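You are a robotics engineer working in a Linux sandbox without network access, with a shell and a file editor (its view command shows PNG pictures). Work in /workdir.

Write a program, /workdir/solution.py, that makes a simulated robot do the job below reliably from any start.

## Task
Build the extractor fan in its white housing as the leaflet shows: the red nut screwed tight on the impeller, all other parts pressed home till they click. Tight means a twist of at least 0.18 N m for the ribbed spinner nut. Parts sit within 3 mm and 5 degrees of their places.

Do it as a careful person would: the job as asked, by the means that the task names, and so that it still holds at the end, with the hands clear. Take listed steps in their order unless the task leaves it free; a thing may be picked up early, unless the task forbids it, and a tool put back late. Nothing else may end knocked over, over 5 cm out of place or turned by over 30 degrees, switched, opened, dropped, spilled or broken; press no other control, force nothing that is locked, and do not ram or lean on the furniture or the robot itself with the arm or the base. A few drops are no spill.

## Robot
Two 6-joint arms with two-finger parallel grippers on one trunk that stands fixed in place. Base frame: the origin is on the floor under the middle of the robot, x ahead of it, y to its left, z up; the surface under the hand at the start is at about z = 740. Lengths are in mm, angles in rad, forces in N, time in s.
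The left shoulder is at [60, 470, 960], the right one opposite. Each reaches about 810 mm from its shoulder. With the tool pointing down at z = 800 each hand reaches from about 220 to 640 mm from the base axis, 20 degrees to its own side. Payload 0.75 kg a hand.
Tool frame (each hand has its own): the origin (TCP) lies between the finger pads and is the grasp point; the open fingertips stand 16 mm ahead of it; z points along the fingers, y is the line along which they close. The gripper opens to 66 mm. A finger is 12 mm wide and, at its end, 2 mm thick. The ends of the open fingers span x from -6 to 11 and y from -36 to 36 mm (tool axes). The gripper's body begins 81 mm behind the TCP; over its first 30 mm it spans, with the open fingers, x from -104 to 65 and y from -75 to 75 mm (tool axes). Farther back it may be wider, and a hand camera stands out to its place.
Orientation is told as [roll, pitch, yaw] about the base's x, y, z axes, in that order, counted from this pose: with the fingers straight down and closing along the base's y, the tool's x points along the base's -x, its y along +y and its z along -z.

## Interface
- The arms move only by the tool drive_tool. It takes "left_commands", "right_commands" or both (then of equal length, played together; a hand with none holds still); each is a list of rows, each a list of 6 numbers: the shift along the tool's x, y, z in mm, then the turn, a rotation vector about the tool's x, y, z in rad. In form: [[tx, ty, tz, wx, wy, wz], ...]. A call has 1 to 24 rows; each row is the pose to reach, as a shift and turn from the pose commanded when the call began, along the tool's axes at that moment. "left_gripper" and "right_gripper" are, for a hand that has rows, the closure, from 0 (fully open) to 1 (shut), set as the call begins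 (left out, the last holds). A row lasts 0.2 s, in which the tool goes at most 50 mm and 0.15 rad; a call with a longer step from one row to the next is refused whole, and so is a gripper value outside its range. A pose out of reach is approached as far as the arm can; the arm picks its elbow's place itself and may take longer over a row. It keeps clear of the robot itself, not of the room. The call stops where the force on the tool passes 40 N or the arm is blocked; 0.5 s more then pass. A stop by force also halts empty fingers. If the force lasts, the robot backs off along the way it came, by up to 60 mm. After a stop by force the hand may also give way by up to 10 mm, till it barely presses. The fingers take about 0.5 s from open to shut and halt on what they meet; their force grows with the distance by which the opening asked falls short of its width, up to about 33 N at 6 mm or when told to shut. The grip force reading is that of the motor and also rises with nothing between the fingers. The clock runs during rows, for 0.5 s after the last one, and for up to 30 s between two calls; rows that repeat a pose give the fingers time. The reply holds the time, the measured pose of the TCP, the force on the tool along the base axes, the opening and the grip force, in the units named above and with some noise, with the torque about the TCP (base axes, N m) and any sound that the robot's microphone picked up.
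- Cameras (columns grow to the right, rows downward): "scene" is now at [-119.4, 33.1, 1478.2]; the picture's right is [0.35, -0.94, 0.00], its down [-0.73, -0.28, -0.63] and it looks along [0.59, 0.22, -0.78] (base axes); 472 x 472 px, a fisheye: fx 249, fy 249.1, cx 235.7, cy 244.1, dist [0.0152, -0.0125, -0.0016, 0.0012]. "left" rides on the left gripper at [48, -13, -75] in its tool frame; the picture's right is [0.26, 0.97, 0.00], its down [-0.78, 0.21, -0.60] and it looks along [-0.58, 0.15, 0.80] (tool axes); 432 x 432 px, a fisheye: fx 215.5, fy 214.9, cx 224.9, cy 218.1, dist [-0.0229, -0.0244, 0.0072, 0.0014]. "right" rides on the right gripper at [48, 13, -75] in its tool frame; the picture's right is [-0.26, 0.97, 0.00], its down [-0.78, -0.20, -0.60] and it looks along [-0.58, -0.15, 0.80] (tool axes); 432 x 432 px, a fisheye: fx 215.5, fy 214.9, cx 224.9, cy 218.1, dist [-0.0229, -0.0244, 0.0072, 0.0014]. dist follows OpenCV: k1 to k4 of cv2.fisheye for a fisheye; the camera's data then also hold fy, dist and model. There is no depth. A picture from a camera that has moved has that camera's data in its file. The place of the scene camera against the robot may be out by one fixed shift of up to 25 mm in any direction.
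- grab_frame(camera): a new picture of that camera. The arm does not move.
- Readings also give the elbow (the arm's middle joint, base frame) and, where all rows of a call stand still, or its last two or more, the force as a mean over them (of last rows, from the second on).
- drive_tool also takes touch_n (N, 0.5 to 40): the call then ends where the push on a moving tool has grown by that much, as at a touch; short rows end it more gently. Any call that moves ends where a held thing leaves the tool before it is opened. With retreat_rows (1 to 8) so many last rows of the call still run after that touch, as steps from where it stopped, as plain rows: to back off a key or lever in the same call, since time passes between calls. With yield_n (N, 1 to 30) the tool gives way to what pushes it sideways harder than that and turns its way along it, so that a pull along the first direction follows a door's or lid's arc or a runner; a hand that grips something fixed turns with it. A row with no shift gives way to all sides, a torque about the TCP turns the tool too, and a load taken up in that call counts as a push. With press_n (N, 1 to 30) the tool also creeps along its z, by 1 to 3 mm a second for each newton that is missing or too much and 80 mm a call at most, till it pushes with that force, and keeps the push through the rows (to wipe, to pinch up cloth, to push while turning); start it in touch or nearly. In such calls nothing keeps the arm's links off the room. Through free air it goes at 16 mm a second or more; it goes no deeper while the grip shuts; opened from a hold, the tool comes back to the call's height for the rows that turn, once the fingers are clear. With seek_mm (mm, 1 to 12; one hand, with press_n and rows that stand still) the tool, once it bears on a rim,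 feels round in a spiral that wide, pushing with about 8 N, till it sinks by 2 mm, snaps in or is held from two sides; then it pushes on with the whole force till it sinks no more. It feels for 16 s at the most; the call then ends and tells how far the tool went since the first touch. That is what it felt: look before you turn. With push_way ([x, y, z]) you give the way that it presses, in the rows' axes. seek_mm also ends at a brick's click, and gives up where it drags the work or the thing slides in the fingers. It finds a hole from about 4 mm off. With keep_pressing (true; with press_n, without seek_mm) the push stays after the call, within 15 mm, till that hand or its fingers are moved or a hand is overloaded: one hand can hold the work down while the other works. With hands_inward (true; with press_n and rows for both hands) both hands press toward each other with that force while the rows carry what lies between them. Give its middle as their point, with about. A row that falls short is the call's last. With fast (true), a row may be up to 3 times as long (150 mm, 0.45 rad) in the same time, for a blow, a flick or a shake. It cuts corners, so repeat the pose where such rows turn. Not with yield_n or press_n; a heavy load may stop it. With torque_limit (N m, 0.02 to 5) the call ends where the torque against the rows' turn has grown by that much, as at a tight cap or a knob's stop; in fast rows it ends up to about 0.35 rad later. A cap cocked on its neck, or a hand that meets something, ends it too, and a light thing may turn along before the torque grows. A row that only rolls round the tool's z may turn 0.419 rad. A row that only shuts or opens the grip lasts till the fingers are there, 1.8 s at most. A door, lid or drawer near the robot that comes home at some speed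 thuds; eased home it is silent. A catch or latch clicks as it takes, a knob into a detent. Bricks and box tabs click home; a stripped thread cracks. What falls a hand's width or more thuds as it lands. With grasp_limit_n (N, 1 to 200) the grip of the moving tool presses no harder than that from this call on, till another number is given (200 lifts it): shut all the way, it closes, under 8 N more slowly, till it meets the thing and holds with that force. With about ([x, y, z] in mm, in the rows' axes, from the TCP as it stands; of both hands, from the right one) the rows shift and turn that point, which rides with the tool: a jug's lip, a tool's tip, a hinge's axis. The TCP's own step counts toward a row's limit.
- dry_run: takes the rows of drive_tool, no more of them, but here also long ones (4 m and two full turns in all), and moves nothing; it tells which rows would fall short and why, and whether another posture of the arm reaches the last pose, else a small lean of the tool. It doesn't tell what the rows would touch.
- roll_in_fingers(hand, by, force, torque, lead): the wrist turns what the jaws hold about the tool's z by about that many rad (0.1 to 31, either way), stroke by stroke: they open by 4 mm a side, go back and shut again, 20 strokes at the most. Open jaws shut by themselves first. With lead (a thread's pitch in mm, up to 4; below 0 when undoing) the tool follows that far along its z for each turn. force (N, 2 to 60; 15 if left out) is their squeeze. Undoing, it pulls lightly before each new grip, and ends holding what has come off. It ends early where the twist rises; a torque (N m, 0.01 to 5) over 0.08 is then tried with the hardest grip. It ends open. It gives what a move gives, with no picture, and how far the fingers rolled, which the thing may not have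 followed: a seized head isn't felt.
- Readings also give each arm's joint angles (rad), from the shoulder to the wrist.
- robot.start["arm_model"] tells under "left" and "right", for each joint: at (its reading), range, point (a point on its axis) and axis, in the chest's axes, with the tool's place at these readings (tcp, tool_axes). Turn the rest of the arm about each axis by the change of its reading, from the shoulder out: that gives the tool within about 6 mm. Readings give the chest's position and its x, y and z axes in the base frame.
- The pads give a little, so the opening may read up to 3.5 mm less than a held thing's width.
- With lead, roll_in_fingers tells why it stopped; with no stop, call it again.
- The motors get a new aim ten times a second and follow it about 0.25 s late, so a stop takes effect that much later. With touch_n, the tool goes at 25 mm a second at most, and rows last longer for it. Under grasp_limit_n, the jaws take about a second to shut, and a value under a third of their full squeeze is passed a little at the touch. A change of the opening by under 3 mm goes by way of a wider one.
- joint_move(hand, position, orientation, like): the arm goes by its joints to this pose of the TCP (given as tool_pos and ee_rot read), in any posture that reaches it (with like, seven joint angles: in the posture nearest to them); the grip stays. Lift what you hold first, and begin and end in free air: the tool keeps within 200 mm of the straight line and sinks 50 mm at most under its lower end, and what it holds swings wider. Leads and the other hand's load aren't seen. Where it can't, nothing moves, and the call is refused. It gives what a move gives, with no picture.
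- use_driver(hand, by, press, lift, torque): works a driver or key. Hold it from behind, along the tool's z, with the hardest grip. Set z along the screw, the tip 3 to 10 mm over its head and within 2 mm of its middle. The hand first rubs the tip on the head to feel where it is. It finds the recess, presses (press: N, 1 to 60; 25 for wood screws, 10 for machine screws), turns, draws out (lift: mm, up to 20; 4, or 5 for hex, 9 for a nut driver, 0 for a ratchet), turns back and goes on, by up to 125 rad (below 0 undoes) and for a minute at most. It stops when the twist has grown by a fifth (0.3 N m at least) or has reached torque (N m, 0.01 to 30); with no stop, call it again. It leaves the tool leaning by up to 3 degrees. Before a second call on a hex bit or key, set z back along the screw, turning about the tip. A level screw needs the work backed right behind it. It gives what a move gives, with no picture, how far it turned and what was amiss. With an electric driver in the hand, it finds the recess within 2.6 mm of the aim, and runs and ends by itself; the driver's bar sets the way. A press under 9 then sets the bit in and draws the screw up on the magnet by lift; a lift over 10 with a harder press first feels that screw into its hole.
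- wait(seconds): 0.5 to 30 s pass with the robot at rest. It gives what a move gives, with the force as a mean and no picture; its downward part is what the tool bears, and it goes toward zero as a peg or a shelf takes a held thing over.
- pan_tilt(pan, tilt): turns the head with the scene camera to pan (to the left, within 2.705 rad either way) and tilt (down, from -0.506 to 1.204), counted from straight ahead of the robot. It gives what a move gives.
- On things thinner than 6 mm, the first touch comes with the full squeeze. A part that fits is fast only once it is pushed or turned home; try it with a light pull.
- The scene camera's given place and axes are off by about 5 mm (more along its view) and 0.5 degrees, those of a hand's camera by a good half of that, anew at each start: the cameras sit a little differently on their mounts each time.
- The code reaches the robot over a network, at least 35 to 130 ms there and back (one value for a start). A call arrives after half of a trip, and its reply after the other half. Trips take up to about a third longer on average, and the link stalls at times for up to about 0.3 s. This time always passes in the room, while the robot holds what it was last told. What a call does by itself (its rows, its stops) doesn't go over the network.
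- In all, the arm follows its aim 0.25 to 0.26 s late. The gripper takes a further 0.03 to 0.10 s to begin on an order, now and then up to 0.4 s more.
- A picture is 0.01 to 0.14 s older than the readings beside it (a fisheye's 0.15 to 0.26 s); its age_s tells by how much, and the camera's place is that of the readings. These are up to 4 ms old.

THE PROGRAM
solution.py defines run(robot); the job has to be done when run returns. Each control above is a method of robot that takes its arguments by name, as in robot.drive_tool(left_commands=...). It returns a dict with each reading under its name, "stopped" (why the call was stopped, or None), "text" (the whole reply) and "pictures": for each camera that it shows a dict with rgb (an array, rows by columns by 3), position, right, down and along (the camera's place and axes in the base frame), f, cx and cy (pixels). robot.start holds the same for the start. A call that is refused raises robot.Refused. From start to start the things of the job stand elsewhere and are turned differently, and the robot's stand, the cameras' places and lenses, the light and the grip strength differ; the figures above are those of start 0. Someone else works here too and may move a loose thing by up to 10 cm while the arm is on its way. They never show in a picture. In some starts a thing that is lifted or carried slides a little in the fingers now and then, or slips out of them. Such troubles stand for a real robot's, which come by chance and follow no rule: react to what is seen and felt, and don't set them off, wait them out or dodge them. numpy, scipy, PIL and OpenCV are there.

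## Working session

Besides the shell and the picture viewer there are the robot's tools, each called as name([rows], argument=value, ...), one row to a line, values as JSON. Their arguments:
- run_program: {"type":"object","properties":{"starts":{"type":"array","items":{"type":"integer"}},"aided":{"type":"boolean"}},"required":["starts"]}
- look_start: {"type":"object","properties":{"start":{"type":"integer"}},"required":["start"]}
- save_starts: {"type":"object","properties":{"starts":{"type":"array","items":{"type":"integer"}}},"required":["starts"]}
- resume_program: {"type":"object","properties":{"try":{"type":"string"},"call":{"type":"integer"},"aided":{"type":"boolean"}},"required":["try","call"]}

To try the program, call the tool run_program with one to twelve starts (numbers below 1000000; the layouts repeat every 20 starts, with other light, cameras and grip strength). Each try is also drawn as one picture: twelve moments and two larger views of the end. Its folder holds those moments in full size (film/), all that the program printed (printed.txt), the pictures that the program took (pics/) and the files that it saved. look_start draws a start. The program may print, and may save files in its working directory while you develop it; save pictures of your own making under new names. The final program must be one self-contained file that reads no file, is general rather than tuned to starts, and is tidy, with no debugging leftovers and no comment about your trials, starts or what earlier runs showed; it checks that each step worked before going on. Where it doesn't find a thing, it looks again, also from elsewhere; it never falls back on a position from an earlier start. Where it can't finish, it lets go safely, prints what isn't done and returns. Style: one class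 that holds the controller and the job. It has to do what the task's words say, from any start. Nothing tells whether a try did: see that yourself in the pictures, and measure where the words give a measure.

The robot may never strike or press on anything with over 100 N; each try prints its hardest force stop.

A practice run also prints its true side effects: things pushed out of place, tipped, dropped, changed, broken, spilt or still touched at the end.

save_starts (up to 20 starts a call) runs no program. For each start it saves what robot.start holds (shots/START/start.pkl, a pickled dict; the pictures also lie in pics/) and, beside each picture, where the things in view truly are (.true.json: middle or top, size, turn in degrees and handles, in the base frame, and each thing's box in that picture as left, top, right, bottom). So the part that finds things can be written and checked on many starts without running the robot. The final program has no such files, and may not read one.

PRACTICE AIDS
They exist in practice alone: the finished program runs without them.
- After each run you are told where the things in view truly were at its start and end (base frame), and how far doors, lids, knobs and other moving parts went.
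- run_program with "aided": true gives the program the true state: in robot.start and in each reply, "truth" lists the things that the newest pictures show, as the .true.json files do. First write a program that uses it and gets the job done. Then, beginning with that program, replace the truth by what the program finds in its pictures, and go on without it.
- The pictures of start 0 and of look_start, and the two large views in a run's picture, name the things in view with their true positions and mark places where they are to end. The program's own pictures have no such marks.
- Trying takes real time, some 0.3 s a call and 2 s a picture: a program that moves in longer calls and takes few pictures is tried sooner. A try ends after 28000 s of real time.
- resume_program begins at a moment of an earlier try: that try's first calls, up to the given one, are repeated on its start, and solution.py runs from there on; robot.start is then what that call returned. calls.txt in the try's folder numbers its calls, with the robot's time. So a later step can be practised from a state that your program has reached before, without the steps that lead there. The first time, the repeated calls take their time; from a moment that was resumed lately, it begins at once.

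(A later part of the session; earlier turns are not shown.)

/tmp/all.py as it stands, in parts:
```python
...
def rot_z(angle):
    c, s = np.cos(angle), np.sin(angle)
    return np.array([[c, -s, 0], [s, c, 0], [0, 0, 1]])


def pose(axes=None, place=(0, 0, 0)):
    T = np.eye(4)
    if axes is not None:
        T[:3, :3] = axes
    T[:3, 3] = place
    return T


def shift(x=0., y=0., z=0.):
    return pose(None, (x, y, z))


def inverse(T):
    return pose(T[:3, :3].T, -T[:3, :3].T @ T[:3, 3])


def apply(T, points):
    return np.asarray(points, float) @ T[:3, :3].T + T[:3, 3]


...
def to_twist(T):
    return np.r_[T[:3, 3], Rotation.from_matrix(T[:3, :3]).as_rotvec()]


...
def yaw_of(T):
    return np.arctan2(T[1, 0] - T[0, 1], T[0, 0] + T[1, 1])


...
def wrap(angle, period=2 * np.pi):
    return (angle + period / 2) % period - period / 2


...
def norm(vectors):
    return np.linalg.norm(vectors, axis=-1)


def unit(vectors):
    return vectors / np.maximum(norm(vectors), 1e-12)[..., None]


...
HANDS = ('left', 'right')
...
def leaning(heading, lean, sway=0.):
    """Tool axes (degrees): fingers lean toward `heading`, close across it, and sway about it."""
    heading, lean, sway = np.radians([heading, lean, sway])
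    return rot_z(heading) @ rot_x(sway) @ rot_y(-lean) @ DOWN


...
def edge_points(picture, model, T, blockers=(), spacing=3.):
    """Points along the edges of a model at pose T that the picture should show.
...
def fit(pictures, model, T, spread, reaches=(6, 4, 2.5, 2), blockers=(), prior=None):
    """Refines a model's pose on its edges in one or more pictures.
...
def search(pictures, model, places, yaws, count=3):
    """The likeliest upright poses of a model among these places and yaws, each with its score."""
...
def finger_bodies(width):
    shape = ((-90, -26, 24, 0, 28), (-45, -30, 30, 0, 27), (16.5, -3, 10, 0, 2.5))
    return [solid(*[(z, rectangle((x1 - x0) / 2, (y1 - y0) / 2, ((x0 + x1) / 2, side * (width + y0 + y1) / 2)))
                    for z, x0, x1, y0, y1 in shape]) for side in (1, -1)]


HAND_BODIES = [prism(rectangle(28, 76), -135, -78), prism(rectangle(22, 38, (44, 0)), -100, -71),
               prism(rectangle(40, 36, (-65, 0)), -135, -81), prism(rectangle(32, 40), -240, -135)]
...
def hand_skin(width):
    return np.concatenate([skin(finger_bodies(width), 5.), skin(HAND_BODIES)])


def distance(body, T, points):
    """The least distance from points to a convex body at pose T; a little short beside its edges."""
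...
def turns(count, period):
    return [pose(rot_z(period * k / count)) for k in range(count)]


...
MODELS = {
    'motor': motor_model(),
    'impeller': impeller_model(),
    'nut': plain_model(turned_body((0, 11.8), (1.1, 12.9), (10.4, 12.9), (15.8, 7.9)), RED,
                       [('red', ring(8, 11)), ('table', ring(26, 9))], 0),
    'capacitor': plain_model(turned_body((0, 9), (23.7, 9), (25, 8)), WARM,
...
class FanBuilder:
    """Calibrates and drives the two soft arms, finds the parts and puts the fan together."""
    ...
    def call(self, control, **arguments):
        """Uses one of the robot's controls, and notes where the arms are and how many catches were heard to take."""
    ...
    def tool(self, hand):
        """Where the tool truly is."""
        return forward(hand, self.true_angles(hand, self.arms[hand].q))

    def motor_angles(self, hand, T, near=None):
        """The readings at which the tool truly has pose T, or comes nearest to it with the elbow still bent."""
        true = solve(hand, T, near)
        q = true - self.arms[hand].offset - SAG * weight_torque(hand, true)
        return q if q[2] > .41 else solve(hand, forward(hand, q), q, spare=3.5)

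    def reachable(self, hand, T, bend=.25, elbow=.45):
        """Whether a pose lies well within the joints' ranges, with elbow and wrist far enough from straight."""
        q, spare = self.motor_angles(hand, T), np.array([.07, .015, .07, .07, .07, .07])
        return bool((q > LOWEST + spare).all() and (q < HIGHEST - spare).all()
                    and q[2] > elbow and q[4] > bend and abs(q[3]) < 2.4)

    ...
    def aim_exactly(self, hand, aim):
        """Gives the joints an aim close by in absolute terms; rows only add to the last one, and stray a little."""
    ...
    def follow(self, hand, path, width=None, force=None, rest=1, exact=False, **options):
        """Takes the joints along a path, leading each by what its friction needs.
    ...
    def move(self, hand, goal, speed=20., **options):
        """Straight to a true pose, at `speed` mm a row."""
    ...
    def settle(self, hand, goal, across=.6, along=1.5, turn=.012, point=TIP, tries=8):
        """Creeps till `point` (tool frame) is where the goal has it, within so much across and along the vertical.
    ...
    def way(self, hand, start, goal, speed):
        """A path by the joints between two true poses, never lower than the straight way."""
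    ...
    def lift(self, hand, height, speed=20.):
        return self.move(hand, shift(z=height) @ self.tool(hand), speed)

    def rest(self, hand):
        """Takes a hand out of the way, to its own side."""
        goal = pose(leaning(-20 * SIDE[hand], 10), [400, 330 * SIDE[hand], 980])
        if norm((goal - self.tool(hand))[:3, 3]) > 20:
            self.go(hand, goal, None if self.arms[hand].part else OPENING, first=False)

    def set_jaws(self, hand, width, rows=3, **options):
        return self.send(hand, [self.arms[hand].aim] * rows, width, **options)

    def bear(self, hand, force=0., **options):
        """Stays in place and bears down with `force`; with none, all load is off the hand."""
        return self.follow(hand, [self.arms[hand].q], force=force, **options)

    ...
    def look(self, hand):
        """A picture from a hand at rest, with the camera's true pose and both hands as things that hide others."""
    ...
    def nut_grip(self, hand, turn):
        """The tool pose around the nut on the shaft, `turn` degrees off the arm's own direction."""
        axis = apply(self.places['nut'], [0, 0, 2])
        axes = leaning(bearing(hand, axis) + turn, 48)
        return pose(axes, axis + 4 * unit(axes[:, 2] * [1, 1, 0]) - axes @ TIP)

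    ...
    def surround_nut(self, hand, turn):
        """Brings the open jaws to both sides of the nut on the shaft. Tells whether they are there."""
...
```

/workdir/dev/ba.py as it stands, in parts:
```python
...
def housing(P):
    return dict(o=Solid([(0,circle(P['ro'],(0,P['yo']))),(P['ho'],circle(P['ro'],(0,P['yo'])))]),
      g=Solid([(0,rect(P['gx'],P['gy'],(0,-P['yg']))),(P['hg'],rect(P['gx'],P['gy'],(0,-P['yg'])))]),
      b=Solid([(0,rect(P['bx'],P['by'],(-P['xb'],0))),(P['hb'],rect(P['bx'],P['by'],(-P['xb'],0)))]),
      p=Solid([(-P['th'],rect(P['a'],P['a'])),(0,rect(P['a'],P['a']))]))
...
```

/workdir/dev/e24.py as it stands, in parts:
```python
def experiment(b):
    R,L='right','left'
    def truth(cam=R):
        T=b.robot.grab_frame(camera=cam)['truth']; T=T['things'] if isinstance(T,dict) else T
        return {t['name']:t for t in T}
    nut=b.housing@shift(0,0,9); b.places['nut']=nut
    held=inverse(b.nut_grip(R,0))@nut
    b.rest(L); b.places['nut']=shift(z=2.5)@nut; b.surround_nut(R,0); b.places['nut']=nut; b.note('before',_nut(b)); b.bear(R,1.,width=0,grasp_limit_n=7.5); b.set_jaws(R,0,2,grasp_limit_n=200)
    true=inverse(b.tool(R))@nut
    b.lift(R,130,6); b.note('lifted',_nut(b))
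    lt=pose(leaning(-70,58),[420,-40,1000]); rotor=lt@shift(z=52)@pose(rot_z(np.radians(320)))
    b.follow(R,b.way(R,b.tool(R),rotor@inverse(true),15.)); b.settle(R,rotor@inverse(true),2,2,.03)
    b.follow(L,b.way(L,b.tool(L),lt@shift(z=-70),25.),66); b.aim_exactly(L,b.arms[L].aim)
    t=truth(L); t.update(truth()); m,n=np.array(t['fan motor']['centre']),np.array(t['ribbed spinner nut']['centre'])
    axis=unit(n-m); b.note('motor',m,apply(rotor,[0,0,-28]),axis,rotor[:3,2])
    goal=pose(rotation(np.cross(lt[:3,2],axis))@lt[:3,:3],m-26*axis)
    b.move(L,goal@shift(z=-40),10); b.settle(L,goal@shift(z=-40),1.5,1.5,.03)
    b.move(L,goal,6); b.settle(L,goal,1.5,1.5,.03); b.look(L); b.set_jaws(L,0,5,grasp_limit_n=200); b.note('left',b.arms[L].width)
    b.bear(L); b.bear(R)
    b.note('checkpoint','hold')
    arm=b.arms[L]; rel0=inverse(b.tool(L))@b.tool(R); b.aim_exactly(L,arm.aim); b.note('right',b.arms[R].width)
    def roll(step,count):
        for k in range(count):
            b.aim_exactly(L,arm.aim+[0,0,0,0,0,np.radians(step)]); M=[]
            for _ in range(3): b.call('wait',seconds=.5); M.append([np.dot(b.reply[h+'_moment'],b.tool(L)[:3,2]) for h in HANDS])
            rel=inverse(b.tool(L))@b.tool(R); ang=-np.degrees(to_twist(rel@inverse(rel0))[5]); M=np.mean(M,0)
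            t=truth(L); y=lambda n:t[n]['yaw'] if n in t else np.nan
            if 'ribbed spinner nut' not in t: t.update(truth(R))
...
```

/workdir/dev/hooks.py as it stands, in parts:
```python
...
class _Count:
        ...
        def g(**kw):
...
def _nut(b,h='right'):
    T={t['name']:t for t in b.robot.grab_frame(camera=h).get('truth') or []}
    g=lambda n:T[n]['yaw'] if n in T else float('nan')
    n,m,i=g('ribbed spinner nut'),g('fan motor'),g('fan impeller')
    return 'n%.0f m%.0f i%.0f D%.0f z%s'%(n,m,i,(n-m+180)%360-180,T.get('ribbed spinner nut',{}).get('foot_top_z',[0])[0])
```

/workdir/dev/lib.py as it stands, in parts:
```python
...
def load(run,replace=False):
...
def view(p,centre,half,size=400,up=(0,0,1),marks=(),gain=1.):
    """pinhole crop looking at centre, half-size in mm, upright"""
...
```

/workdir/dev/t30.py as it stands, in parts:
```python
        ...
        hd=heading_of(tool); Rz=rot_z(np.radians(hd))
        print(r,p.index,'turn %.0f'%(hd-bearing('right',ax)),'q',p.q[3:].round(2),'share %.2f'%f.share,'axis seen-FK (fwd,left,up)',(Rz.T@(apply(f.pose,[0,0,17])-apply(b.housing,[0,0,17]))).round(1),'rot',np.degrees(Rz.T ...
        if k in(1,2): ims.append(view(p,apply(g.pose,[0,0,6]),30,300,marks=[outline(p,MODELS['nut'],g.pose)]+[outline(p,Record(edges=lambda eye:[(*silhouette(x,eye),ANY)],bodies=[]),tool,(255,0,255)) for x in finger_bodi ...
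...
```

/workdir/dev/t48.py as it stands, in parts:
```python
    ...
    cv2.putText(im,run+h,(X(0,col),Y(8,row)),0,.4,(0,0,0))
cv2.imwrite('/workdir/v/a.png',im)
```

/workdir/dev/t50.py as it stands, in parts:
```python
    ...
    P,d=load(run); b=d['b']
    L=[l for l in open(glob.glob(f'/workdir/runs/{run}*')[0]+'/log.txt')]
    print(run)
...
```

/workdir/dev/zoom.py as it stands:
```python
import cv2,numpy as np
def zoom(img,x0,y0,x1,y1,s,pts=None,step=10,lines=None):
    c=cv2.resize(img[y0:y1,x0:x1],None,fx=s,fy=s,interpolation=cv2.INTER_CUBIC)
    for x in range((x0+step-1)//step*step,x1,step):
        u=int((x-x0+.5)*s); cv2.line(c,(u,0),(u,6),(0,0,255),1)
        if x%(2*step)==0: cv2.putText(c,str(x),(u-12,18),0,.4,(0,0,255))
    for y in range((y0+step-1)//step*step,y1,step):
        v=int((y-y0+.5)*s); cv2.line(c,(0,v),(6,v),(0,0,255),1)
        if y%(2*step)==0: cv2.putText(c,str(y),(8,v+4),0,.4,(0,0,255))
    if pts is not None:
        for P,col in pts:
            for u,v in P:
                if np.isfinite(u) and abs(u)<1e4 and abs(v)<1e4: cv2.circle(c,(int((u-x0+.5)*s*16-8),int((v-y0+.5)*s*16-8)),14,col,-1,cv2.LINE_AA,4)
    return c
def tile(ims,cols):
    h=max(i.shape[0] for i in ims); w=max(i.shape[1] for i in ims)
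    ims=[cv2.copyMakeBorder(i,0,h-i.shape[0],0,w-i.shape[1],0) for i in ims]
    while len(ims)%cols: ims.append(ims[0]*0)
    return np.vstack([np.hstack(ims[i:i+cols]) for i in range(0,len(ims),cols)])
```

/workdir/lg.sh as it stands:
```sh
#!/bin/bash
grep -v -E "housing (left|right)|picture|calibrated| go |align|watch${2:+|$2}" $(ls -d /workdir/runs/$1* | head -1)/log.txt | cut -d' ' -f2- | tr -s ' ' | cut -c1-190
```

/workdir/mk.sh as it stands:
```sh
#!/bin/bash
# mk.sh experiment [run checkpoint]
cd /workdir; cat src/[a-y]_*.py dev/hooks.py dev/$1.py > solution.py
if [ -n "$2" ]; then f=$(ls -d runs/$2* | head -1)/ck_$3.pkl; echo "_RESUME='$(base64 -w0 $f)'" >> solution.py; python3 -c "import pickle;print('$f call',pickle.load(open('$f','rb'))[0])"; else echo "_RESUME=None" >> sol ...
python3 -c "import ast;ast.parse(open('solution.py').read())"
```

```bash
cd /workdir && ./lg.sh 059 "truth|settled" | cut -d' ' -f2- | sed 's/roll //' | paste - - 
```

```text
before n-138 m-117 i-104 D-21 z814.0	c525 !! heard: pop | stopped in row 5 (right hand): the held thing left the tool; the commanded pose is now the measured one
lifted n-140 m-119 i-106 D-21 z815.0	motor [580. 0. 787.] [426.96 -59.13 987.28] [0. 0. 1.] [ 0.29 -0.8 -0.53]
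c536 !! stopped in row 5 (left hand): the force on the tool passed its limit at 52 N (the readings are from after the stop); the commanded pose is now the measured one	c537 !! stopped (left hand): the force on the tool passed its limit at 49 N (the readings are from after the stop); the commanded pose is now the measured one
c538 !! stopped in row 3 (left hand): the force on the tool passed its limit at 47 N (the readings are from after the stop); the commanded pose is now the measured one	c539 !! stopped (left hand): the force on the tool passed its limit at 51 N (the readings are from after the stop); the commanded pose is now the measured one
left 52.80	checkpoint hold
right 0.00	0 K-0.14 L-0.14 R0.01 w0.0 n-140 m-119 i-106
c552 !! stopped (left hand): the force on the tool passed its limit at 45 N (the readings are from after the stop); the commanded pose is now the measured one	1 K-0.01 L0.01 R-0.01 w0.0 n-140 m-119 i-106
1 K0.15 L0.27 R0.01 w0.0 n-140 m-119 i-106	1 K0.28 L0.40 R-0.01 w0.0 n-140 m-119 i-106
2 K0.37 L0.54 R-0.03 w0.0 n-140 m-119 i-106	3 K0.30 L0.50 R0.00 w0.0 n-140 m-119 i-106
3 K0.04 L0.22 R-0.01 w0.0 n-140 m-119 i-106	2 K-0.07 L-0.15 R0.01 w0.0 n-140 m-119 i-106
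0 K-0.09 L-0.11 R0.01 w0.0 n-140 m-119 i-106	-1 K-0.03 L-0.02 R0.02 w0.0 n-140 m-119 i-106
-8 K-0.21 L-0.28 R0.04 w0.0 n-140 m-119 i-106	-15 K-0.43 L-0.61 R-0.02 w0.0 n-140 m-119 i-106
-23 K-0.29 L-0.39 R-0.01 w0.0 n-140 m-119 i-106	-30 K-0.37 L-0.44 R-0.00 w0.0 n-140 m-119 i-106
-35 K-0.98 L-1.41 R-0.00 w0.0 n-140 m-119 i-106	c622 !! stopped (left hand): the arm was blocked (hand on something outside); the commanded pose is now the measured one
-36 K-0.10 L0.30 R0.00 w0.0 n-140 m-119 i-106	-44 K-0.12 L-0.14 R0.01 w0.0 n-140 m-119 i-106
-52 K-0.05 L-0.08 R0.01 w0.0 n-140 m-119 i-106	-59 K-0.08 L-0.12 R0.01 w0.0 n-140 m-119 i-106
-67 K-0.09 L-0.08 R0.02 w0.0 n-140 m-119 i-106	-62 K0.02 L-0.05 R0.02 w0.0 n-140 m-119 i-106
-56 K0.09 L0.03 R-0.00 w0.0 n-140 m-119 i-106	-50 K0.06 L0.03 R0.01 w0.0 n-140 m-119 i-106
-44 K-0.03 L-0.01 R0.00 w0.0 n-140 m-119 i-106	-38 K0.04 L-0.00 R-0.00 w0.0 n-140 m-119 i-106
-34 K0.42 L0.73 R0.00 w0.0 n-140 m-119 i-106	-31 K1.00 L1.69 R-0.00 w0.0 n-140 m-119 i-106
c682 !! stopped (left hand): the arm was blocked (hand on something outside); the commanded pose is now the measured one	-29 K-0.00 L0.17 R0.03 w0.0 n-140 m-119 i-106
-27 K0.67 L1.05 R0.01 w0.0 n-140 m-119 i-106	-23 K1.16 L1.88 R0.02 w0.0 n-140 m-119 i-106
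c697 !! stopped (left hand): the arm was blocked (hand on something outside); the commanded pose is now the measured one	-22 K0.00 L0.12 R0.01 w0.0 n-140 m-119 i-106
-19 K0.64 L1.06 R-0.01 w0.0 n-140 m-119 i-106	-15 K1.09 L1.74 R0.01 w0.0 n-140 m-119 i-106
c712 !! stopped (left hand): the force on the tool passed its limit at 58 N (the readings are from after the stop); the commanded pose is now the measured one	-15 K0.00 L0.12 R-0.00 w0.0 n-140 m-119 i-106
-12 K0.65 L1.00 R0.00 w0.0 n-140 m-119 i-106	-8 K1.01 L1.69 R0.01 w0.0 n-140 m-119 i-106
c727 !! stopped (left hand): the force on the tool passed its limit at 58 N (the readings are from after the stop); the commanded pose is now the measured one	-7 K-0.00 L0.07 R0.01 w0.0 n-140 m-119 i-106
-4 K0.60 L0.99 R-0.01 w0.0 n-140 m-119 i-106	-1 K1.05 L1.69 R0.01 w0.0 n-140 m-119 i-106
c742 !! stopped (left hand): the force on the tool passed its limit at 57 N (the readings are from after the stop); the commanded pose is now the measured one	2 K0.02 L-0.02 R0.00 w0.0 n-140 m-119 i-106
5 K0.47 L0.83 R-0.00 w0.0 n-140 m-119 i-106	9 K0.85 L1.39 R0.02 w0.0 n-140 m-119 i-106
11 K1.02 L1.64 R-0.01 w0.0 n-140 m-119 i-106	11 K0.96 L1.50 R0.01 w0.0 n-140 m-119 i-106
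11 K0.95 L1.45 R-0.00 w0.0 n-140 m-119 i-106	11 K0.93 L1.45 R-0.02 w0.0 n-140 m-119 i-106
```

```bash
cd /workdir && python3 - <<'EOF'
s=open('dev/e24.py').read()
s=s.replace("b.rest(L); b.places['nut']=shift(z=2.5)@nut; b.surround_nut(R,0); b.places['nut']=nut;","b.rest(L); b.surround_nut(R,0);")
s=s.replace("b.note('lifted',_nut(b))","b.note('lifted',_nut(b)); assert b.arms[R].width>20")
s=s.replace("    b.bear(L); b.bear(R)\n","""    b.bear(L); b.bear(R); assert 39<b.arms[L].width<42
    b.set_jaws(R,40); t=truth(L); t.update(truth()); n=np.array(t['ribbed spinner nut']['centre']); axis=b.tool(L)[:3,2]
    nutT=pose(rotor[:3,:3],n-8*axis); goal=nutT@shift(z=1.5)@inverse(held); b.note('regrip',to_twist(inverse(b.tool(R))@goal))
    b.move(R,goal,3); b.settle(R,goal,.7,.7,.02); b.set_jaws(R,0,5,grasp_limit_n=200); b.bear(R); b.look(R); b.look(L)
""")
open('dev/e24.py','w').write(s)
EOF
./mk.sh e24 050_start32 nut
```

```text
runs/050_start32/ck_nut.pkl call 516
```

resume_program(try="050_start32", call=516, aided=true)

```text
start 32: the program ran to its end; ended at 1053 s after 272 calls; force stops 0; side effects: wf motor is still touched; picture: runs/060_start32/film.png
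truly, at the start (base frame, mm): fan impeller middle [603.0, 180.0, 753.0], turned -101.0 degrees; fan motor middle [386.0, 78.0, 776.0], turned -100.0 degrees; ribbed spinner nut middle [395.0, -245.0, 748.0], turned -118.0 degrees; capacitor middle [436.0, -382.0, 752.0], turned -112.0 degrees; timer module middle [724.0, -338.0, 752.0], turned -97.0 degrees; switch module middle [684.0, -419.0, 752.0], turned -94.0 degrees; fan cover middle [550.0, -216.0, 761.0], turned -85.0 degrees; grille slat middle [482.0, 368.0, 760.0], turned -111.0 degrees; grille slat middle [508.0, 358.0, 760.0], turned -111.0 degrees; grille slat middle [534.0, 348.0, 760.0], turned -111.0 degrees; grille slat middle [560.0, 338.0, 760.0], turned -111.0 degrees; grille slat middle [586.0, 327.0, 760.0], turned -111.0 degrees; slat stand middle [534.0, 348.0, 748.0], turned -111.0 degrees
truly, at the end (base frame, mm): fan impeller middle [428.0, -73.0, 985.0], turned 179.0 degrees; fan motor middle [426.0, -59.0, 989.0], turned -177.0 degrees; ribbed spinner nut middle [428.0, -92.0, 977.0], turned -168.0 degrees; capacitor middle [436.0, -382.0, 752.0], turned -112.0 degrees; timer module middle [724.0, -338.0, 752.0], turned -97.0 degrees; switch module middle [684.0, -419.0, 752.0], turned -94.0 degrees; fan cover middle [550.0, -216.0, 761.0], turned -85.0 degrees; grille slat middle [482.0, 368.0, 760.0], turned -111.0 degrees; grille slat middle [508.0, 358.0, 760.0], turned -111.0 degrees; grille slat middle [534.0, 348.0, 760.0], turned -111.0 degrees; grille slat middle [560.0, 338.0, 760.0], turned -111.0 degrees; grille slat middle [586.0, 327.0, 760.0], turned -111.0 degrees; leaflet middle [847.0, 26.0, 873.0], turned -78.0 degrees
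```

```bash
cd /workdir && ./lg.sh 060 "truth|settled" | cut -d' ' -f2- | sed 's/roll //' | cut -c1-90 | paste - - 
```

```text
before n-138 m-117 i-104 D-21 z814.0	c526 !! heard: pop
lifted n-138 m-117 i-104 D-21 z939.0	motor [431. -56. 986.] [426.96 -59.13 987.28] [ 0.33 -0.83 -0.44] [ 0.29 -0.8 -0.53]
left 41.50	regrip [-5.29 3.32 0.37 0.01 -0.01 -0. ]
checkpoint hold	right 24.20
0 K0.10 L0.09 R-0.07 w24.2 n-76 m-113 i-128	1 K0.14 L0.21 R-0.02 w24.2 n-77 m-114 i-129
2 K0.11 L0.19 R0.01 w24.2 n-78 m-116 i-129	2 K0.18 L0.25 R0.08 w24.2 n-79 m-117 i-130
3 K0.24 L0.24 R0.12 w24.2 n-79 m-118 i-130	5 K0.11 L0.10 R0.03 w24.0 n-82 m-120 i-131
5 K-0.09 L-0.14 R-0.03 w24.0 n-82 m-119 i-131	3 K-0.07 L-0.22 R-0.09 w24.0 n-81 m-118 i-130
2 K-0.02 L-0.07 R-0.11 w24.0 n-80 m-116 i-130	1 K-0.01 L-0.11 R-0.13 w24.0 n-80 m-114 i-129
-7 K0.02 L-0.09 R-0.09 w23.2 n-64 m-106 i-125	-16 K-0.11 L-0.14 R-0.09 w22.5 n-46 m-92 i-118
-23 K-0.08 L-0.21 R-0.12 w22.2 n-31 m-76 i-111	-32 K-0.00 L-0.06 R-0.12 w21.8 n-17 m-54 i-99
-40 K-0.06 L-0.05 R-0.16 w20.8 n-5 m-33 i-83	-48 K0.14 L-0.02 R-0.16 w19.8 n3 m-16 i-60
-55 K-0.26 L-0.24 R-0.18 w19.2 n6 m-6 i-43	-64 K0.07 L-0.04 R-0.22 w19.2 n5 m2 i-27
-72 K-0.07 L-0.06 R-0.16 w19.2 n4 m7 i-15	-80 K0.00 L-0.08 R-0.15 w19.2 n3 m12 i-6
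-74 K0.18 L0.05 R-0.04 w19.5 n4 m8 i-12	-69 K0.36 L0.08 R-0.03 w19.2 n4 m5 i-19
-63 K0.08 L0.04 R0.04 w19.2 n4 m0 i-29	-57 K0.27 L0.17 R0.11 w19.2 n4 m-6 i-39
-51 K0.07 L0.19 R0.16 w19.2 n4 m-14 i-52	-46 K0.24 L0.23 R0.19 w19.0 n2 m-23 i-66
-40 K0.01 L0.21 R0.22 w18.5 n-1 m-36 i-80	-34 K0.33 L0.30 R0.22 w18.0 n-3 m-52 i-94
-27 K-0.07 L0.06 R0.07 w0.0 n5 m-79 i-119	c704 !! stopped (right hand): the held thing left the tool; the commanded pose is now the 
-26 K-0.00 L-0.07 R-0.01 w0.0 n5 m-81 i-120	-21 K0.11 L0.04 R0.02 w0.0 n-4 m-107 i-130
-14 K0.02 L-0.06 R0.01 w0.0 n-18 m-124 i-138	-9 K-0.16 L-0.04 R0.02 w0.0 n-40 m-134 i-143
-3 K0.28 L0.09 R-0.01 w0.0 n-77 m-143 i-148	3 K0.13 L0.07 R-0.03 w0.0 n-112 m-148 i-152
9 K-0.02 L0.06 R-0.02 w0.0 n-130 m-152 i-155	15 K0.19 L0.08 R0.00 w0.0 n-139 m-154 i-158
22 K-0.07 L-0.02 R-0.03 w0.0 n-145 m-157 i-160	27 K0.09 L0.09 R-0.01 w0.0 n-149 m-160 i-163
34 K-0.05 L-0.04 R-0.04 w0.0 n-153 m-162 i-165	40 K-0.00 L-0.06 R0.01 w0.0 n-156 m-165 i-168
45 K0.03 L-0.05 R0.00 w0.0 n-159 m-167 i-170	51 K0.01 L-0.06 R-0.02 w0.0 n-161 m-169 i-172
58 K-0.03 L-0.03 R0.01 w0.0 n-163 m-172 i-175	64 K0.06 L-0.03 R-0.01 w0.0 n-165 m-174 i-178
70 K-0.09 L-0.07 R-0.01 w0.0 n-168 m-177 i179	
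```

```bash
cd /workdir && cat > dev/t60.py <<'EOF'
exec(open('/workdir/dev/lib.py').read())
n,st=pickle.load(open('/workdir/runs/050_start32/ck_nut.pkl','rb'))
b=FanBuilder.__new__(FanBuilder); b.__dict__.update(st)
R,L='right','left'
nut=b.housing@shift(0,0,9); b.places['nut']=nut
held=inverse(b.nut_grip(R,0))@nut
best=[]
for x,y,z,h,l,rh in product((340,400),(-90,-40),(900,940),(-10,-25,-90,-105),(85,90),(50,70,90)):
    lt=pose(leaning(h,l),[x,y,z]); rotor=pose(rot_z(np.radians(rh-42)),[x,y,z+52]); rt=rotor@inverse(held); up=pose(leaning(rh,0),[x,y,z+52+17+40])
    if b.reachable(L,lt,bend=.5,elbow=.6) and b.reachable(L,lt@shift(z=-60),bend=.5) and b.reachable(R,rt,bend=.3,elbow=.7) and b.reachable(R,up):
        q=b.motor_angles(R,rt); ql=b.motor_angles(L,lt)
        room=min(distance(body,T,apply(t,hand_skin(40))) for t in (rt,up,shift(z=-40)@up) for T in (lt,) for body in finger_bodies(66)+HAND_BODIES)
        best.append((round(abs(ql[3])-room/30,2),round(room),x,y,z,h,l,rh,np.degrees(q).round(),np.degrees(ql).round()))
best.sort(key=lambda o:o[0]); print(len(best))
for o in best[:8]: print(o)
EOF
python3 dev/t60.py
```

```text
118
(0.66, 34, 400, -90, 940, -105, 85, 70, array([ 39.,   7., 104.,  45.,  32., -61.]), array([ -41.,   51.,   67., -104.,   63.,  119.]))
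(0.68, 37, 400, -90, 940, -105, 90, 70, array([ 39.,   7., 104.,  45.,  32., -61.]), array([ -41.,   53.,   67., -109.,   66.,  123.]))
(0.69, 29, 340, -90, 940, -10, 90, 90, array([ 39.,   5., 107.,  54.,  46., -81.]), array([ -79.,   52.,   69.,   96.,   74., -122.]))
(0.7, 34, 400, -90, 900, -105, 85, 70, array([ 39.,  10., 108.,  54.,  28., -71.]), array([ -41.,   56.,   66., -105.,   64.,  124.]))
(0.71, 29, 340, -90, 900, -10, 90, 90, array([ 39.,   8., 111.,  60.,  42., -89.]), array([ -79.,   57.,   68.,   97.,   75., -126.]))
(0.71, 37, 400, -90, 900, -105, 90, 70, array([ 39.,  10., 108.,  54.,  28., -71.]), array([ -41.,   58.,   66., -111.,   67.,  127.]))
(0.73, 29, 400, -90, 940, -10, 90, 90, array([ 34.,  13.,  95.,  52.,  52., -82.]), array([ -73.,   55.,   64.,   98.,   68., -121.]))
(0.73, 35, 400, -90, 940, -105, 90, 90, array([ 34.,  13.,  95.,  52.,  52., -82.]), array([ -41.,   53.,   67., -109.,   66.,  123.]))
```

```bash
cd /workdir && cat > dev/e26.py <<'EOF'
def experiment(b):
    R,L='right','left'; N,M='ribbed spinner nut','fan motor'
    def truth(cam=R):
        T=b.robot.grab_frame(camera=cam)['truth']; T=T['things'] if isinstance(T,dict) else T
        return {t['name']:t for t in T}
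    def both():
        t=truth(L)
        if N not in t or M not in t: t.update(truth(R))
        return t
    nut=b.housing@shift(0,0,9); b.places['nut']=nut
    b.rest(L); b.surround_nut(R,0); b.bear(R,1.,width=0,grasp_limit_n=7.5); b.set_jaws(R,0,2,grasp_limit_n=200)
    true=inverse(b.tool(R))@nut
    b.lift(R,130,6); b.note('lifted',_nut(b)); assert b.arms[R].width>20
    lt=pose(leaning(-105,90),[400,-90,900]); rotor=pose(rot_z(np.radians(28)),[400,-90,952])
    b.follow(L,b.way(L,b.tool(L),shift(z=40)@lt@shift(z=-130),25.),66); b.aim_exactly(L,b.arms[L].aim)
    b.follow(R,b.way(R,b.tool(R),rotor@inverse(true),15.)); b.settle(R,rotor@inverse(true),2,2,.03)
    b.move(L,lt@shift(z=-70),10)
    t=both(); m,n=np.array(t[M]['centre']),np.array(t[N]['centre']); axis=unit(n-m); b.note('motor',m,axis)
    goal=pose(lt[:3,:3],m-22*axis)@shift(x=2,z=-3)
    b.move(L,goal@shift(z=-45),10); assert b.settle(L,goal@shift(z=-45),1.5,1.5,.03)<3
    b.move(L,goal,6); b.settle(L,goal,1.5,1.5,.03); b.set_jaws(L,0,5,grasp_limit_n=200); b.note('left',b.arms[L].width)
    b.bear(L); b.bear(R); assert 37<b.arms[L].width<42
    b.set_jaws(R,50); b.lift(R,45,8); t=both(); n=t[N]; b.note('nut',n,t[M])
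    foot=np.r_[n['centre'][:2],n['centre'][2]-8.]; axes=leaning(60,0)
    b.move(R,pose(axes,foot+[0,0,65]),10); b.move(R,pose(axes,foot+[0,0,45]),10)
    p=b.look(R); f=fit([p],MODELS['nut'],pose(None,foot),np.array([5,5,3,.03,.03,1e-6]),(12,8,5,3,2)); b.note('fit',f.share,f.pose[:3,3]-foot)
    if f.share>.4: foot=f.pose[:3,3]
    goal=pose(axes,foot+[0,0,17.5])@shift(x=-2.5); b.move(R,goal,6); b.settle(R,goal,.7,.7,.02)
    b.set_jaws(R,0,5,grasp_limit_n=200); b.bear(R); b.note('right',b.arms[R].width); b.look(L); assert b.arms[R].width>21
    b.note('checkpoint','hold')
    arm=b.arms[R]; b.aim_exactly(R,arm.aim); q0=arm.q[5]
    def roll(step,count):
        for k in range(count):
            b.aim_exactly(R,arm.aim+[0,0,0,0,0,np.radians(step)]); Ms=[]
            for _ in range(2): b.call('wait',seconds=.5); Ms.append([b.reply[h+'_moment'][2] for h in HANDS])
            t=both(); y=lambda n:t[n]['yaw'] if n in t else np.nan; Ms=np.mean(Ms,0)
            b.note('roll %.0f K%.2f R%.2f w%.1f n%.0f D%.0f i%.0f t%d'%(np.degrees(arm.q[5]-q0),10.4*(arm.aim[5]-arm.q[5]),Ms[1],arm.width,y(N),wrap(y(N)-y(M),360),wrap(y('fan impeller')-y(M),360),t[N]['tilt']))
            if b.cracked and k>3 or arm.width<19: return
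    roll(1.2,6); roll(-2,3); roll(-8,9); roll(7,24)
EOF
./mk.sh e26 050_start32 nut
```

```text
runs/050_start32/ck_nut.pkl call 516
```

resume_program(try="050_start32", call=516, aided=true)

```text
start 32: the program ran to its end; ended at 996 s after 209 calls; force stops 0; side effects: wf motor is still touched; wf nut is still touched; picture: runs/061_start32/film.png
truly, at the start (base frame, mm): fan impeller middle [603.0, 180.0, 753.0], turned -101.0 degrees; fan motor middle [386.0, 78.0, 776.0], turned -100.0 degrees; ribbed spinner nut middle [395.0, -245.0, 748.0], turned -118.0 degrees; capacitor middle [436.0, -382.0, 752.0], turned -112.0 degrees; timer module middle [724.0, -338.0, 752.0], turned -97.0 degrees; switch module middle [684.0, -419.0, 752.0], turned -94.0 degrees; fan cover middle [550.0, -216.0, 761.0], turned -85.0 degrees; grille slat middle [482.0, 368.0, 760.0], turned -111.0 degrees; grille slat middle [508.0, 358.0, 760.0], turned -111.0 degrees; grille slat middle [534.0, 348.0, 760.0], turned -111.0 degrees; grille slat middle [560.0, 338.0, 760.0], turned -111.0 degrees; grille slat middle [586.0, 327.0, 760.0], turned -111.0 degrees; slat stand middle [534.0, 348.0, 748.0], turned -111.0 degrees
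truly, at the end (base frame, mm): fan impeller middle [407.0, -81.0, 939.0], turned -88.0 degrees; fan motor middle [408.0, -81.0, 924.0], turned -98.0 degrees; ribbed spinner nut middle [407.0, -84.0, 960.0], turned -125.0 degrees; capacitor middle [436.0, -382.0, 752.0], turned -112.0 degrees; timer module middle [724.0, -338.0, 752.0], turned -97.0 degrees; switch module middle [684.0, -419.0, 752.0], turned -94.0 degrees; fan cover middle [550.0, -216.0, 761.0], turned -85.0 degrees; grille slat middle [482.0, 368.0, 760.0], turned -111.0 degrees; grille slat middle [508.0, 358.0, 760.0], turned -111.0 degrees; grille slat middle [534.0, 348.0, 760.0], turned -111.0 degrees
```

```bash
cd /workdir && ./lg.sh 061 "truth|settled" | cut -d' ' -f2- | sed 's/roll //' | cut -c1-130 | paste - - 
```

```text
c525 !! heard: pop	lifted n-138 m-117 i-104 D-21 z937.0
c527 !! BUMP right [0.6 0.2 4.7]	motor [403. -87. 921.] [-0.03 0. 1. ]
left 40.50	nut {'name': 'ribbed spinner nut', 'centre': [403.0, -89.0, 957.0], 'size': [26.0, 26.0, 16.0], 'yaw': -109.0, 'tilt': 2, 'foot_to
fit 0.70 [-3.33 -3.18 2.7 ]	right 24.00
checkpoint hold	1 K0.11 R0.10 w24.0 n-108 D-21 i13 t2
2 K0.13 R0.10 w23.8 n-108 D-21 i13 t2	3 K0.06 R0.06 w23.5 n-108 D-21 i13 t2
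4 K0.06 R0.04 w23.5 n-108 D-21 i13 t2	6 K0.03 R0.04 w23.2 n-108 D-21 i13 t2
7 K0.08 R-0.01 w23.2 n-108 D-21 i13 t2	6 K-0.14 R-0.13 w23.2 n-107 D-20 i14 t2
4 K-0.14 R-0.10 w23.2 n-105 D-20 i14 t2	2 K-0.16 R-0.20 w23.2 n-103 D-19 i14 t2
-6 K-0.16 R-0.23 w23.2 n-95 D-17 i15 t3	-14 K-0.07 R-0.16 w23.2 n-87 D-9 i15 t3
-23 K-0.06 R-0.12 w23.2 n-79 D-1 i16 t3	-30 K-0.07 R-0.07 w23.0 n-70 D8 i16 t3
-39 K-0.05 R-0.07 w23.0 n-62 D16 i16 t3	-47 K-0.05 R-0.10 w23.0 n-53 D25 i16 t3
-54 K-0.06 R-0.07 w23.0 n-45 D33 i16 t2	-62 K-0.09 R-0.07 w23.0 n-37 D41 i16 t2
-70 K-0.08 R-0.06 w23.0 n-28 D50 i16 t2	-64 K0.08 R0.07 w23.0 n-34 D44 i16 t2
-57 K0.06 R0.04 w23.0 n-41 D37 i16 t2	-50 K0.08 R0.08 w23.0 n-48 D30 i16 t2
-43 K0.08 R0.06 w23.0 n-55 D23 i16 t2	-36 K0.08 R0.06 w22.8 n-62 D16 i16 t2
-29 K0.07 R0.10 w22.8 n-69 D9 i16 t2	-22 K0.12 R0.10 w22.8 n-75 D3 i16 t3
-15 K0.06 R0.13 w22.8 n-82 D-4 i15 t3	-8 K0.08 R0.14 w22.8 n-89 D-8 i15 t3
-2 K0.13 R0.17 w22.8 n-94 D-12 i15 t3	6 K0.12 R0.21 w23.0 n-100 D-16 i14 t3
12 K0.22 R0.28 w23.0 n-105 D-17 i13 t3	19 K0.21 R0.33 w23.0 n-110 D-20 i13 t3
26 K0.19 R0.26 w23.8 n-112 D-22 i12 t3	33 K0.21 R0.27 w24.0 n-112 D-22 i12 t3
40 K0.23 R0.29 w23.8 n-113 D-23 i12 t3	47 K0.16 R0.17 w22.8 n-113 D-23 i12 t3
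54 K0.19 R0.20 w22.0 n-113 D-23 i12 t3	61 K0.14 R0.23 w21.8 n-114 D-25 i11 t3
68 K0.24 R0.33 w21.8 n-119 D-25 i11 t3	74 K0.32 R0.42 w21.8 n-125 D-27 i10 t3
83 K0.03 R-0.01 w19.0 n-125 D-27 i10 t5	90 K0.10 R0.05 w17.0 n-125 D-27 i10 t6
```

```bash
cd /workdir && cat > dev/t62.py <<'EOF'
exec(open('/workdir/dev/lib.py').read())
ims=[]
for run in sorted(glob.glob('/workdir/runs/050*')):
    P,d=load(os.path.basename(run)); b=d['b']; G=[r for k,kw,r in d['replies'] if k=='grab_frame']
    log=open(run+'/log.txt').read()
    for p in P:
        if 'nut' in p.places and p.places['nut'][2,3]>800 and 'capacitor' in p.places and p.places['capacitor'][2,3]<760 and p.held['left'][0] is None and norm(p.tools['right'][:3,3]-b.housing[:3,3])<40:
            c=int(re.search(r'c(\d+) picture %d '%p.index,log).group(1)); r=d['replies'][c-1][2]
            T={t['name']:t for t in r.get('truth') or []}
            if 'fan impeller' not in T: continue
            seat=b.housing@shift(0,0,-17); m=MODELS['impeller']; hid=[(MODELS['nut'].hull,p.places['nut'],1.)]
            fits=[fit([p],m,seat@s,np.array([.7,.7,.5,1e-6,1e-6,.3]),(5,3,2),hid) for s in turns(6,m.period)]
            f=max(fits,key=lambda f:f.count*f.share)
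            print(os.path.basename(run),p.index,p.hand,'err %.0f'%wrap(np.degrees(yaw_of(f.pose))-T['fan impeller']['yaw'],360/7),'share %.2f'%f.share,[(int(wrap(np.degrees(yaw_of(g.pose)-yaw_of(f.pose)),360/7)),int(g.count*g.share)) for g in fits])
            if len(ims)<8 and p.index%4<2: ims.append(view(p,seat[:3,3]+[0,0,10],60,300,marks=[(apply(f.pose,edge_points(p,m,f.pose,hid).points),(0,0,255))]))
cv2.imwrite('/workdir/v/a.png',tile(ims,4))
EOF
python3 dev/t62.py | cut -c4-150 | awk 'NR%2==1 || NR%8==0' | head -40
```

```text
_start28 43 left err 18 share 0.45 [(11, 11), (16, 13), (-21, 6), (-13, 6), (0, 24), (0, 28)]
_start28 47 left err 19 share 0.54 [(-6, 17), (0, 41), (0, 32), (12, 10), (20, 4), (-13, 8)]
_start28 49 left err 19 share 0.49 [(-4, 13), (0, 33), (0, 39), (11, 14), (20, 8), (-18, 5)]
_start28 51 left err 19 share 0.45 [(-9, 14), (0, 27), (0, 28), (9, 6), (16, 9), (25, 2)]
_start28 52 right err 19 share 0.44 [(-10, 7), (0, 79), (4, 15), (12, 18), (21, 13), (-21, 11)]
_start28 53 left err 19 share 0.46 [(0, 32), (1, 27), (13, 9), (20, 10), (-18, 4), (-8, 8)]
_start31 60 left err 19 share 0.61 [(0, 61), (7, 28), (16, 27), (-22, 15), (-13, 27), (0, 57)]
_start31 62 left err 19 share 0.60 [(0, 51), (9, 22), (14, 22), (-15, 13), (-13, 20), (0, 55)]
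_start31 64 left err 19 share 0.65 [(0, 64), (3, 30), (11, 24), (-25, 13), (-13, 15), (-1, 32)]
_start31 65 right err 20 share 0.38 [(0, 59), (8, 22), (16, 15), (25, 10), (-15, 11), (-6, 19)]
_start31 66 left err 18 share 0.59 [(-5, 29), (0, 48), (0, 42), (9, 25), (22, 7), (-13, 13)]
_start31 68 left err 20 share 0.55 [(24, 15), (-14, 15), (-3, 26), (0, 46), (2, 24), (17, 15)]
_start32 43 left err 19 share 0.48 [(-22, 7), (-15, 9), (-1, 21), (0, 38), (5, 14), (16, 10)]
_start32 45 left err 18 share 0.41 [(23, 3), (-14, 5), (-8, 5), (0, 24), (1, 11), (15, 6)]
_start32 46 right err 18 share 0.51 [(24, 16), (-18, 22), (-6, 18), (0, 99), (7, 35), (15, 31)]
_start32 47 left err 19 share 0.41 [(-13, 6), (-10, 9), (0, 23), (3, 8), (12, 6), (21, 3)]
_start32 49 left err 18 share 0.48 [(-8, 6), (0, 20), (0, 32), (12, 9), (18, 6), (-22, 2)]
_start32 51 left err 19 share 0.37 [(-10, 8), (-5, 10), (0, 19), (11, 7), (14, 9), (25, 2)]
_start32 53 left err 18 share 0.48 [(-5, 11), (0, 31), (6, 6), (14, 8), (23, 3), (-9, 6)]
_start32 54 right err 18 share 0.43 [(-5, 28), (0, 67), (9, 32), (15, 29), (-23, 16), (-16, 8)]
_start32 55 left err 18 share 0.45 [(-16, 9), (-10, 12), (0, 32), (0, 27), (10, 6), (21, 7)]
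_start35 46 left err 19 share 0.49 [(-13, 13), (-12, 11), (0, 33), (0, 37), (10, 14), (19, 11)]
_start35 48 left err 18 share 0.55 [(-11, 20), (0, 31), (0, 42), (8, 13), (13, 16), (-18, 10)]
_start35 50 left err 18 share 0.53 [(-10, 10), (0, 40), (0, 36), (9, 14), (13, 8), (-21, 10)]
_start35 51 right err 19 share 0.45 [(-13, 10), (0, 77), (0, 64), (11, 27), (20, 13), (-21, 10)]
_start35 52 left err 19 share 0.55 [(-9, 16), (0, 39), (0, 42), (9, 15), (19, 6), (-16, 10)]
_start35 54 left err 19 share 0.52 [(16, 16), (-24, 13), (-15, 11), (0, 42), (0, 40), (0, 33)]
_start36 43 left err 18 share 0.53 [(0, 41), (0, 29), (11, 14), (24, 4), (-12, 6), (-5, 14)]
_start36 45 left err 18 share 0.57 [(0, 44), (0, 36), (8, 15), (13, 17), (24, 11), (-11, 7)]
_start36 46 right err 19 share 0.40 [(-2, 31), (0, 66), (7, 37), (17, 12), (-24, 9), (-15, 14)]
_start36 47 left err 18 share 0.54 [(-2, 17), (0, 42), (0, 30), (12, 16), (24, 8), (-11, 14)]
_start36 49 left err 17 share 0.52 [(-5, 9), (0, 37), (0, 38), (10, 10), (21, 12), (-13, 8)]
_start36 51 left err 18 share 0.56 [(0, 38), (12, 17), (21, 15), (-15, 12), (-6, 12), (0, 47)]
_start38 43 left err 19 share 0.54 [(0, 49), (5, 37), (15, 25), (-23, 19), (-13, 19), (0, 41)]
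_start38 44 right err 18 share 0.48 [(0, 64), (9, 20), (19, 14), (-24, 15), (-13, 20), (0, 92)]
_start38 45 left err 18 share 0.59 [(0, 56), (6, 31), (16, 23), (-24, 13), (-12, 23), (0, 48)]
_start38 47 left err 18 share 0.61 [(0, 56), (0, 59), (10, 16), (18, 17), (-19, 24), (-4, 41)]
_start38 49 left err 16 share 0.55 [(0, 45), (2, 40), (3, 33), (16, 21), (23, 15), (-13, 13)]
_start38 51 left err 17 share 0.51 [(-3, 29), (0, 37), (1, 34), (12, 23), (19, 19), (-19, 16)]
_start38 52 right err 18 share 0.45 [(-11, 20), (0, 82), (5, 23), (13, 16), (22, 18), (-20, 16)]
```

View /workdir/v/a.png

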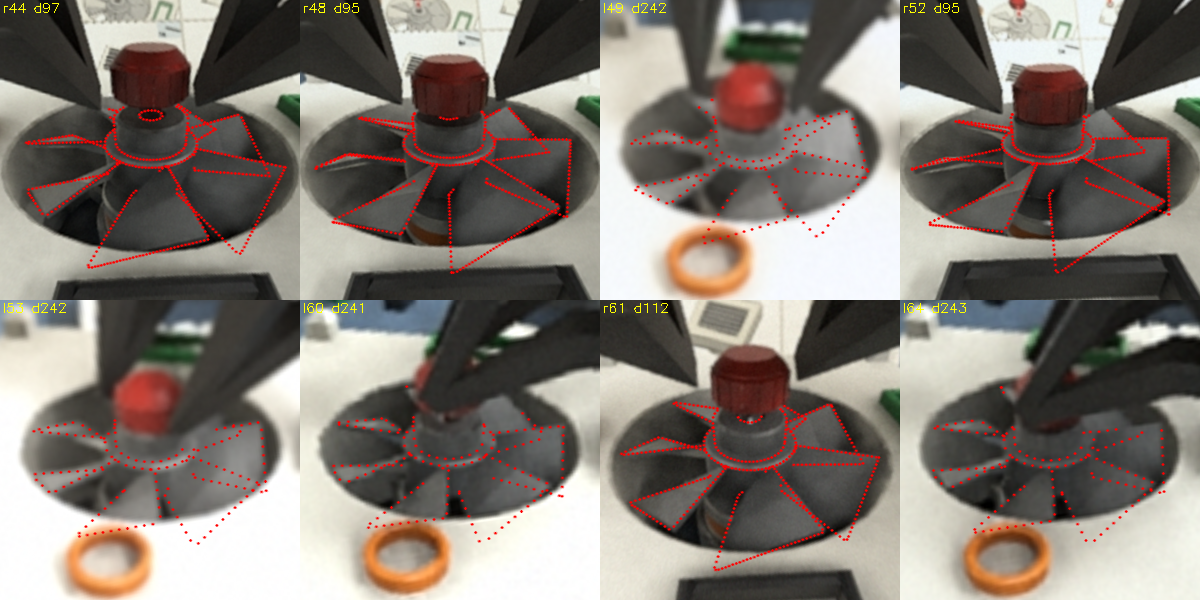

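```bash
cd /workdir && cp -r src bak/src_061 && cat dev/ed.py && cat dev/e18.py dev/e14.py
```

```text
def sub(p,old,new):
    s=open(p).read(); assert old in s,(p,old); open(p,'w').write(s.replace(old,new,1))
def cut(p,a,b,new):
    s=open(p).read(); i=s.index(a); j=s.index(b,i) if b else len(s); open(p,'w').write(s[:i]+new+s[j:])
A,B,C,D,E,F,G,H,I=['/workdir/src/'+n+'.py' for n in 'a_geometry b_vision c_models d_control e_seeing f_handling g_job h_slats i_build'.split()]
def experiment(b):
    for n in list(JOBS)[3:]: b.done.append(n)
    b.build() if not _RESUME else b.fit_all()
def experiment(b):
    if not _RESUME: return b.build()
    try: b.fit_all()
    except Setback as e: print('Stopped',e)
    b.withdraw()
```

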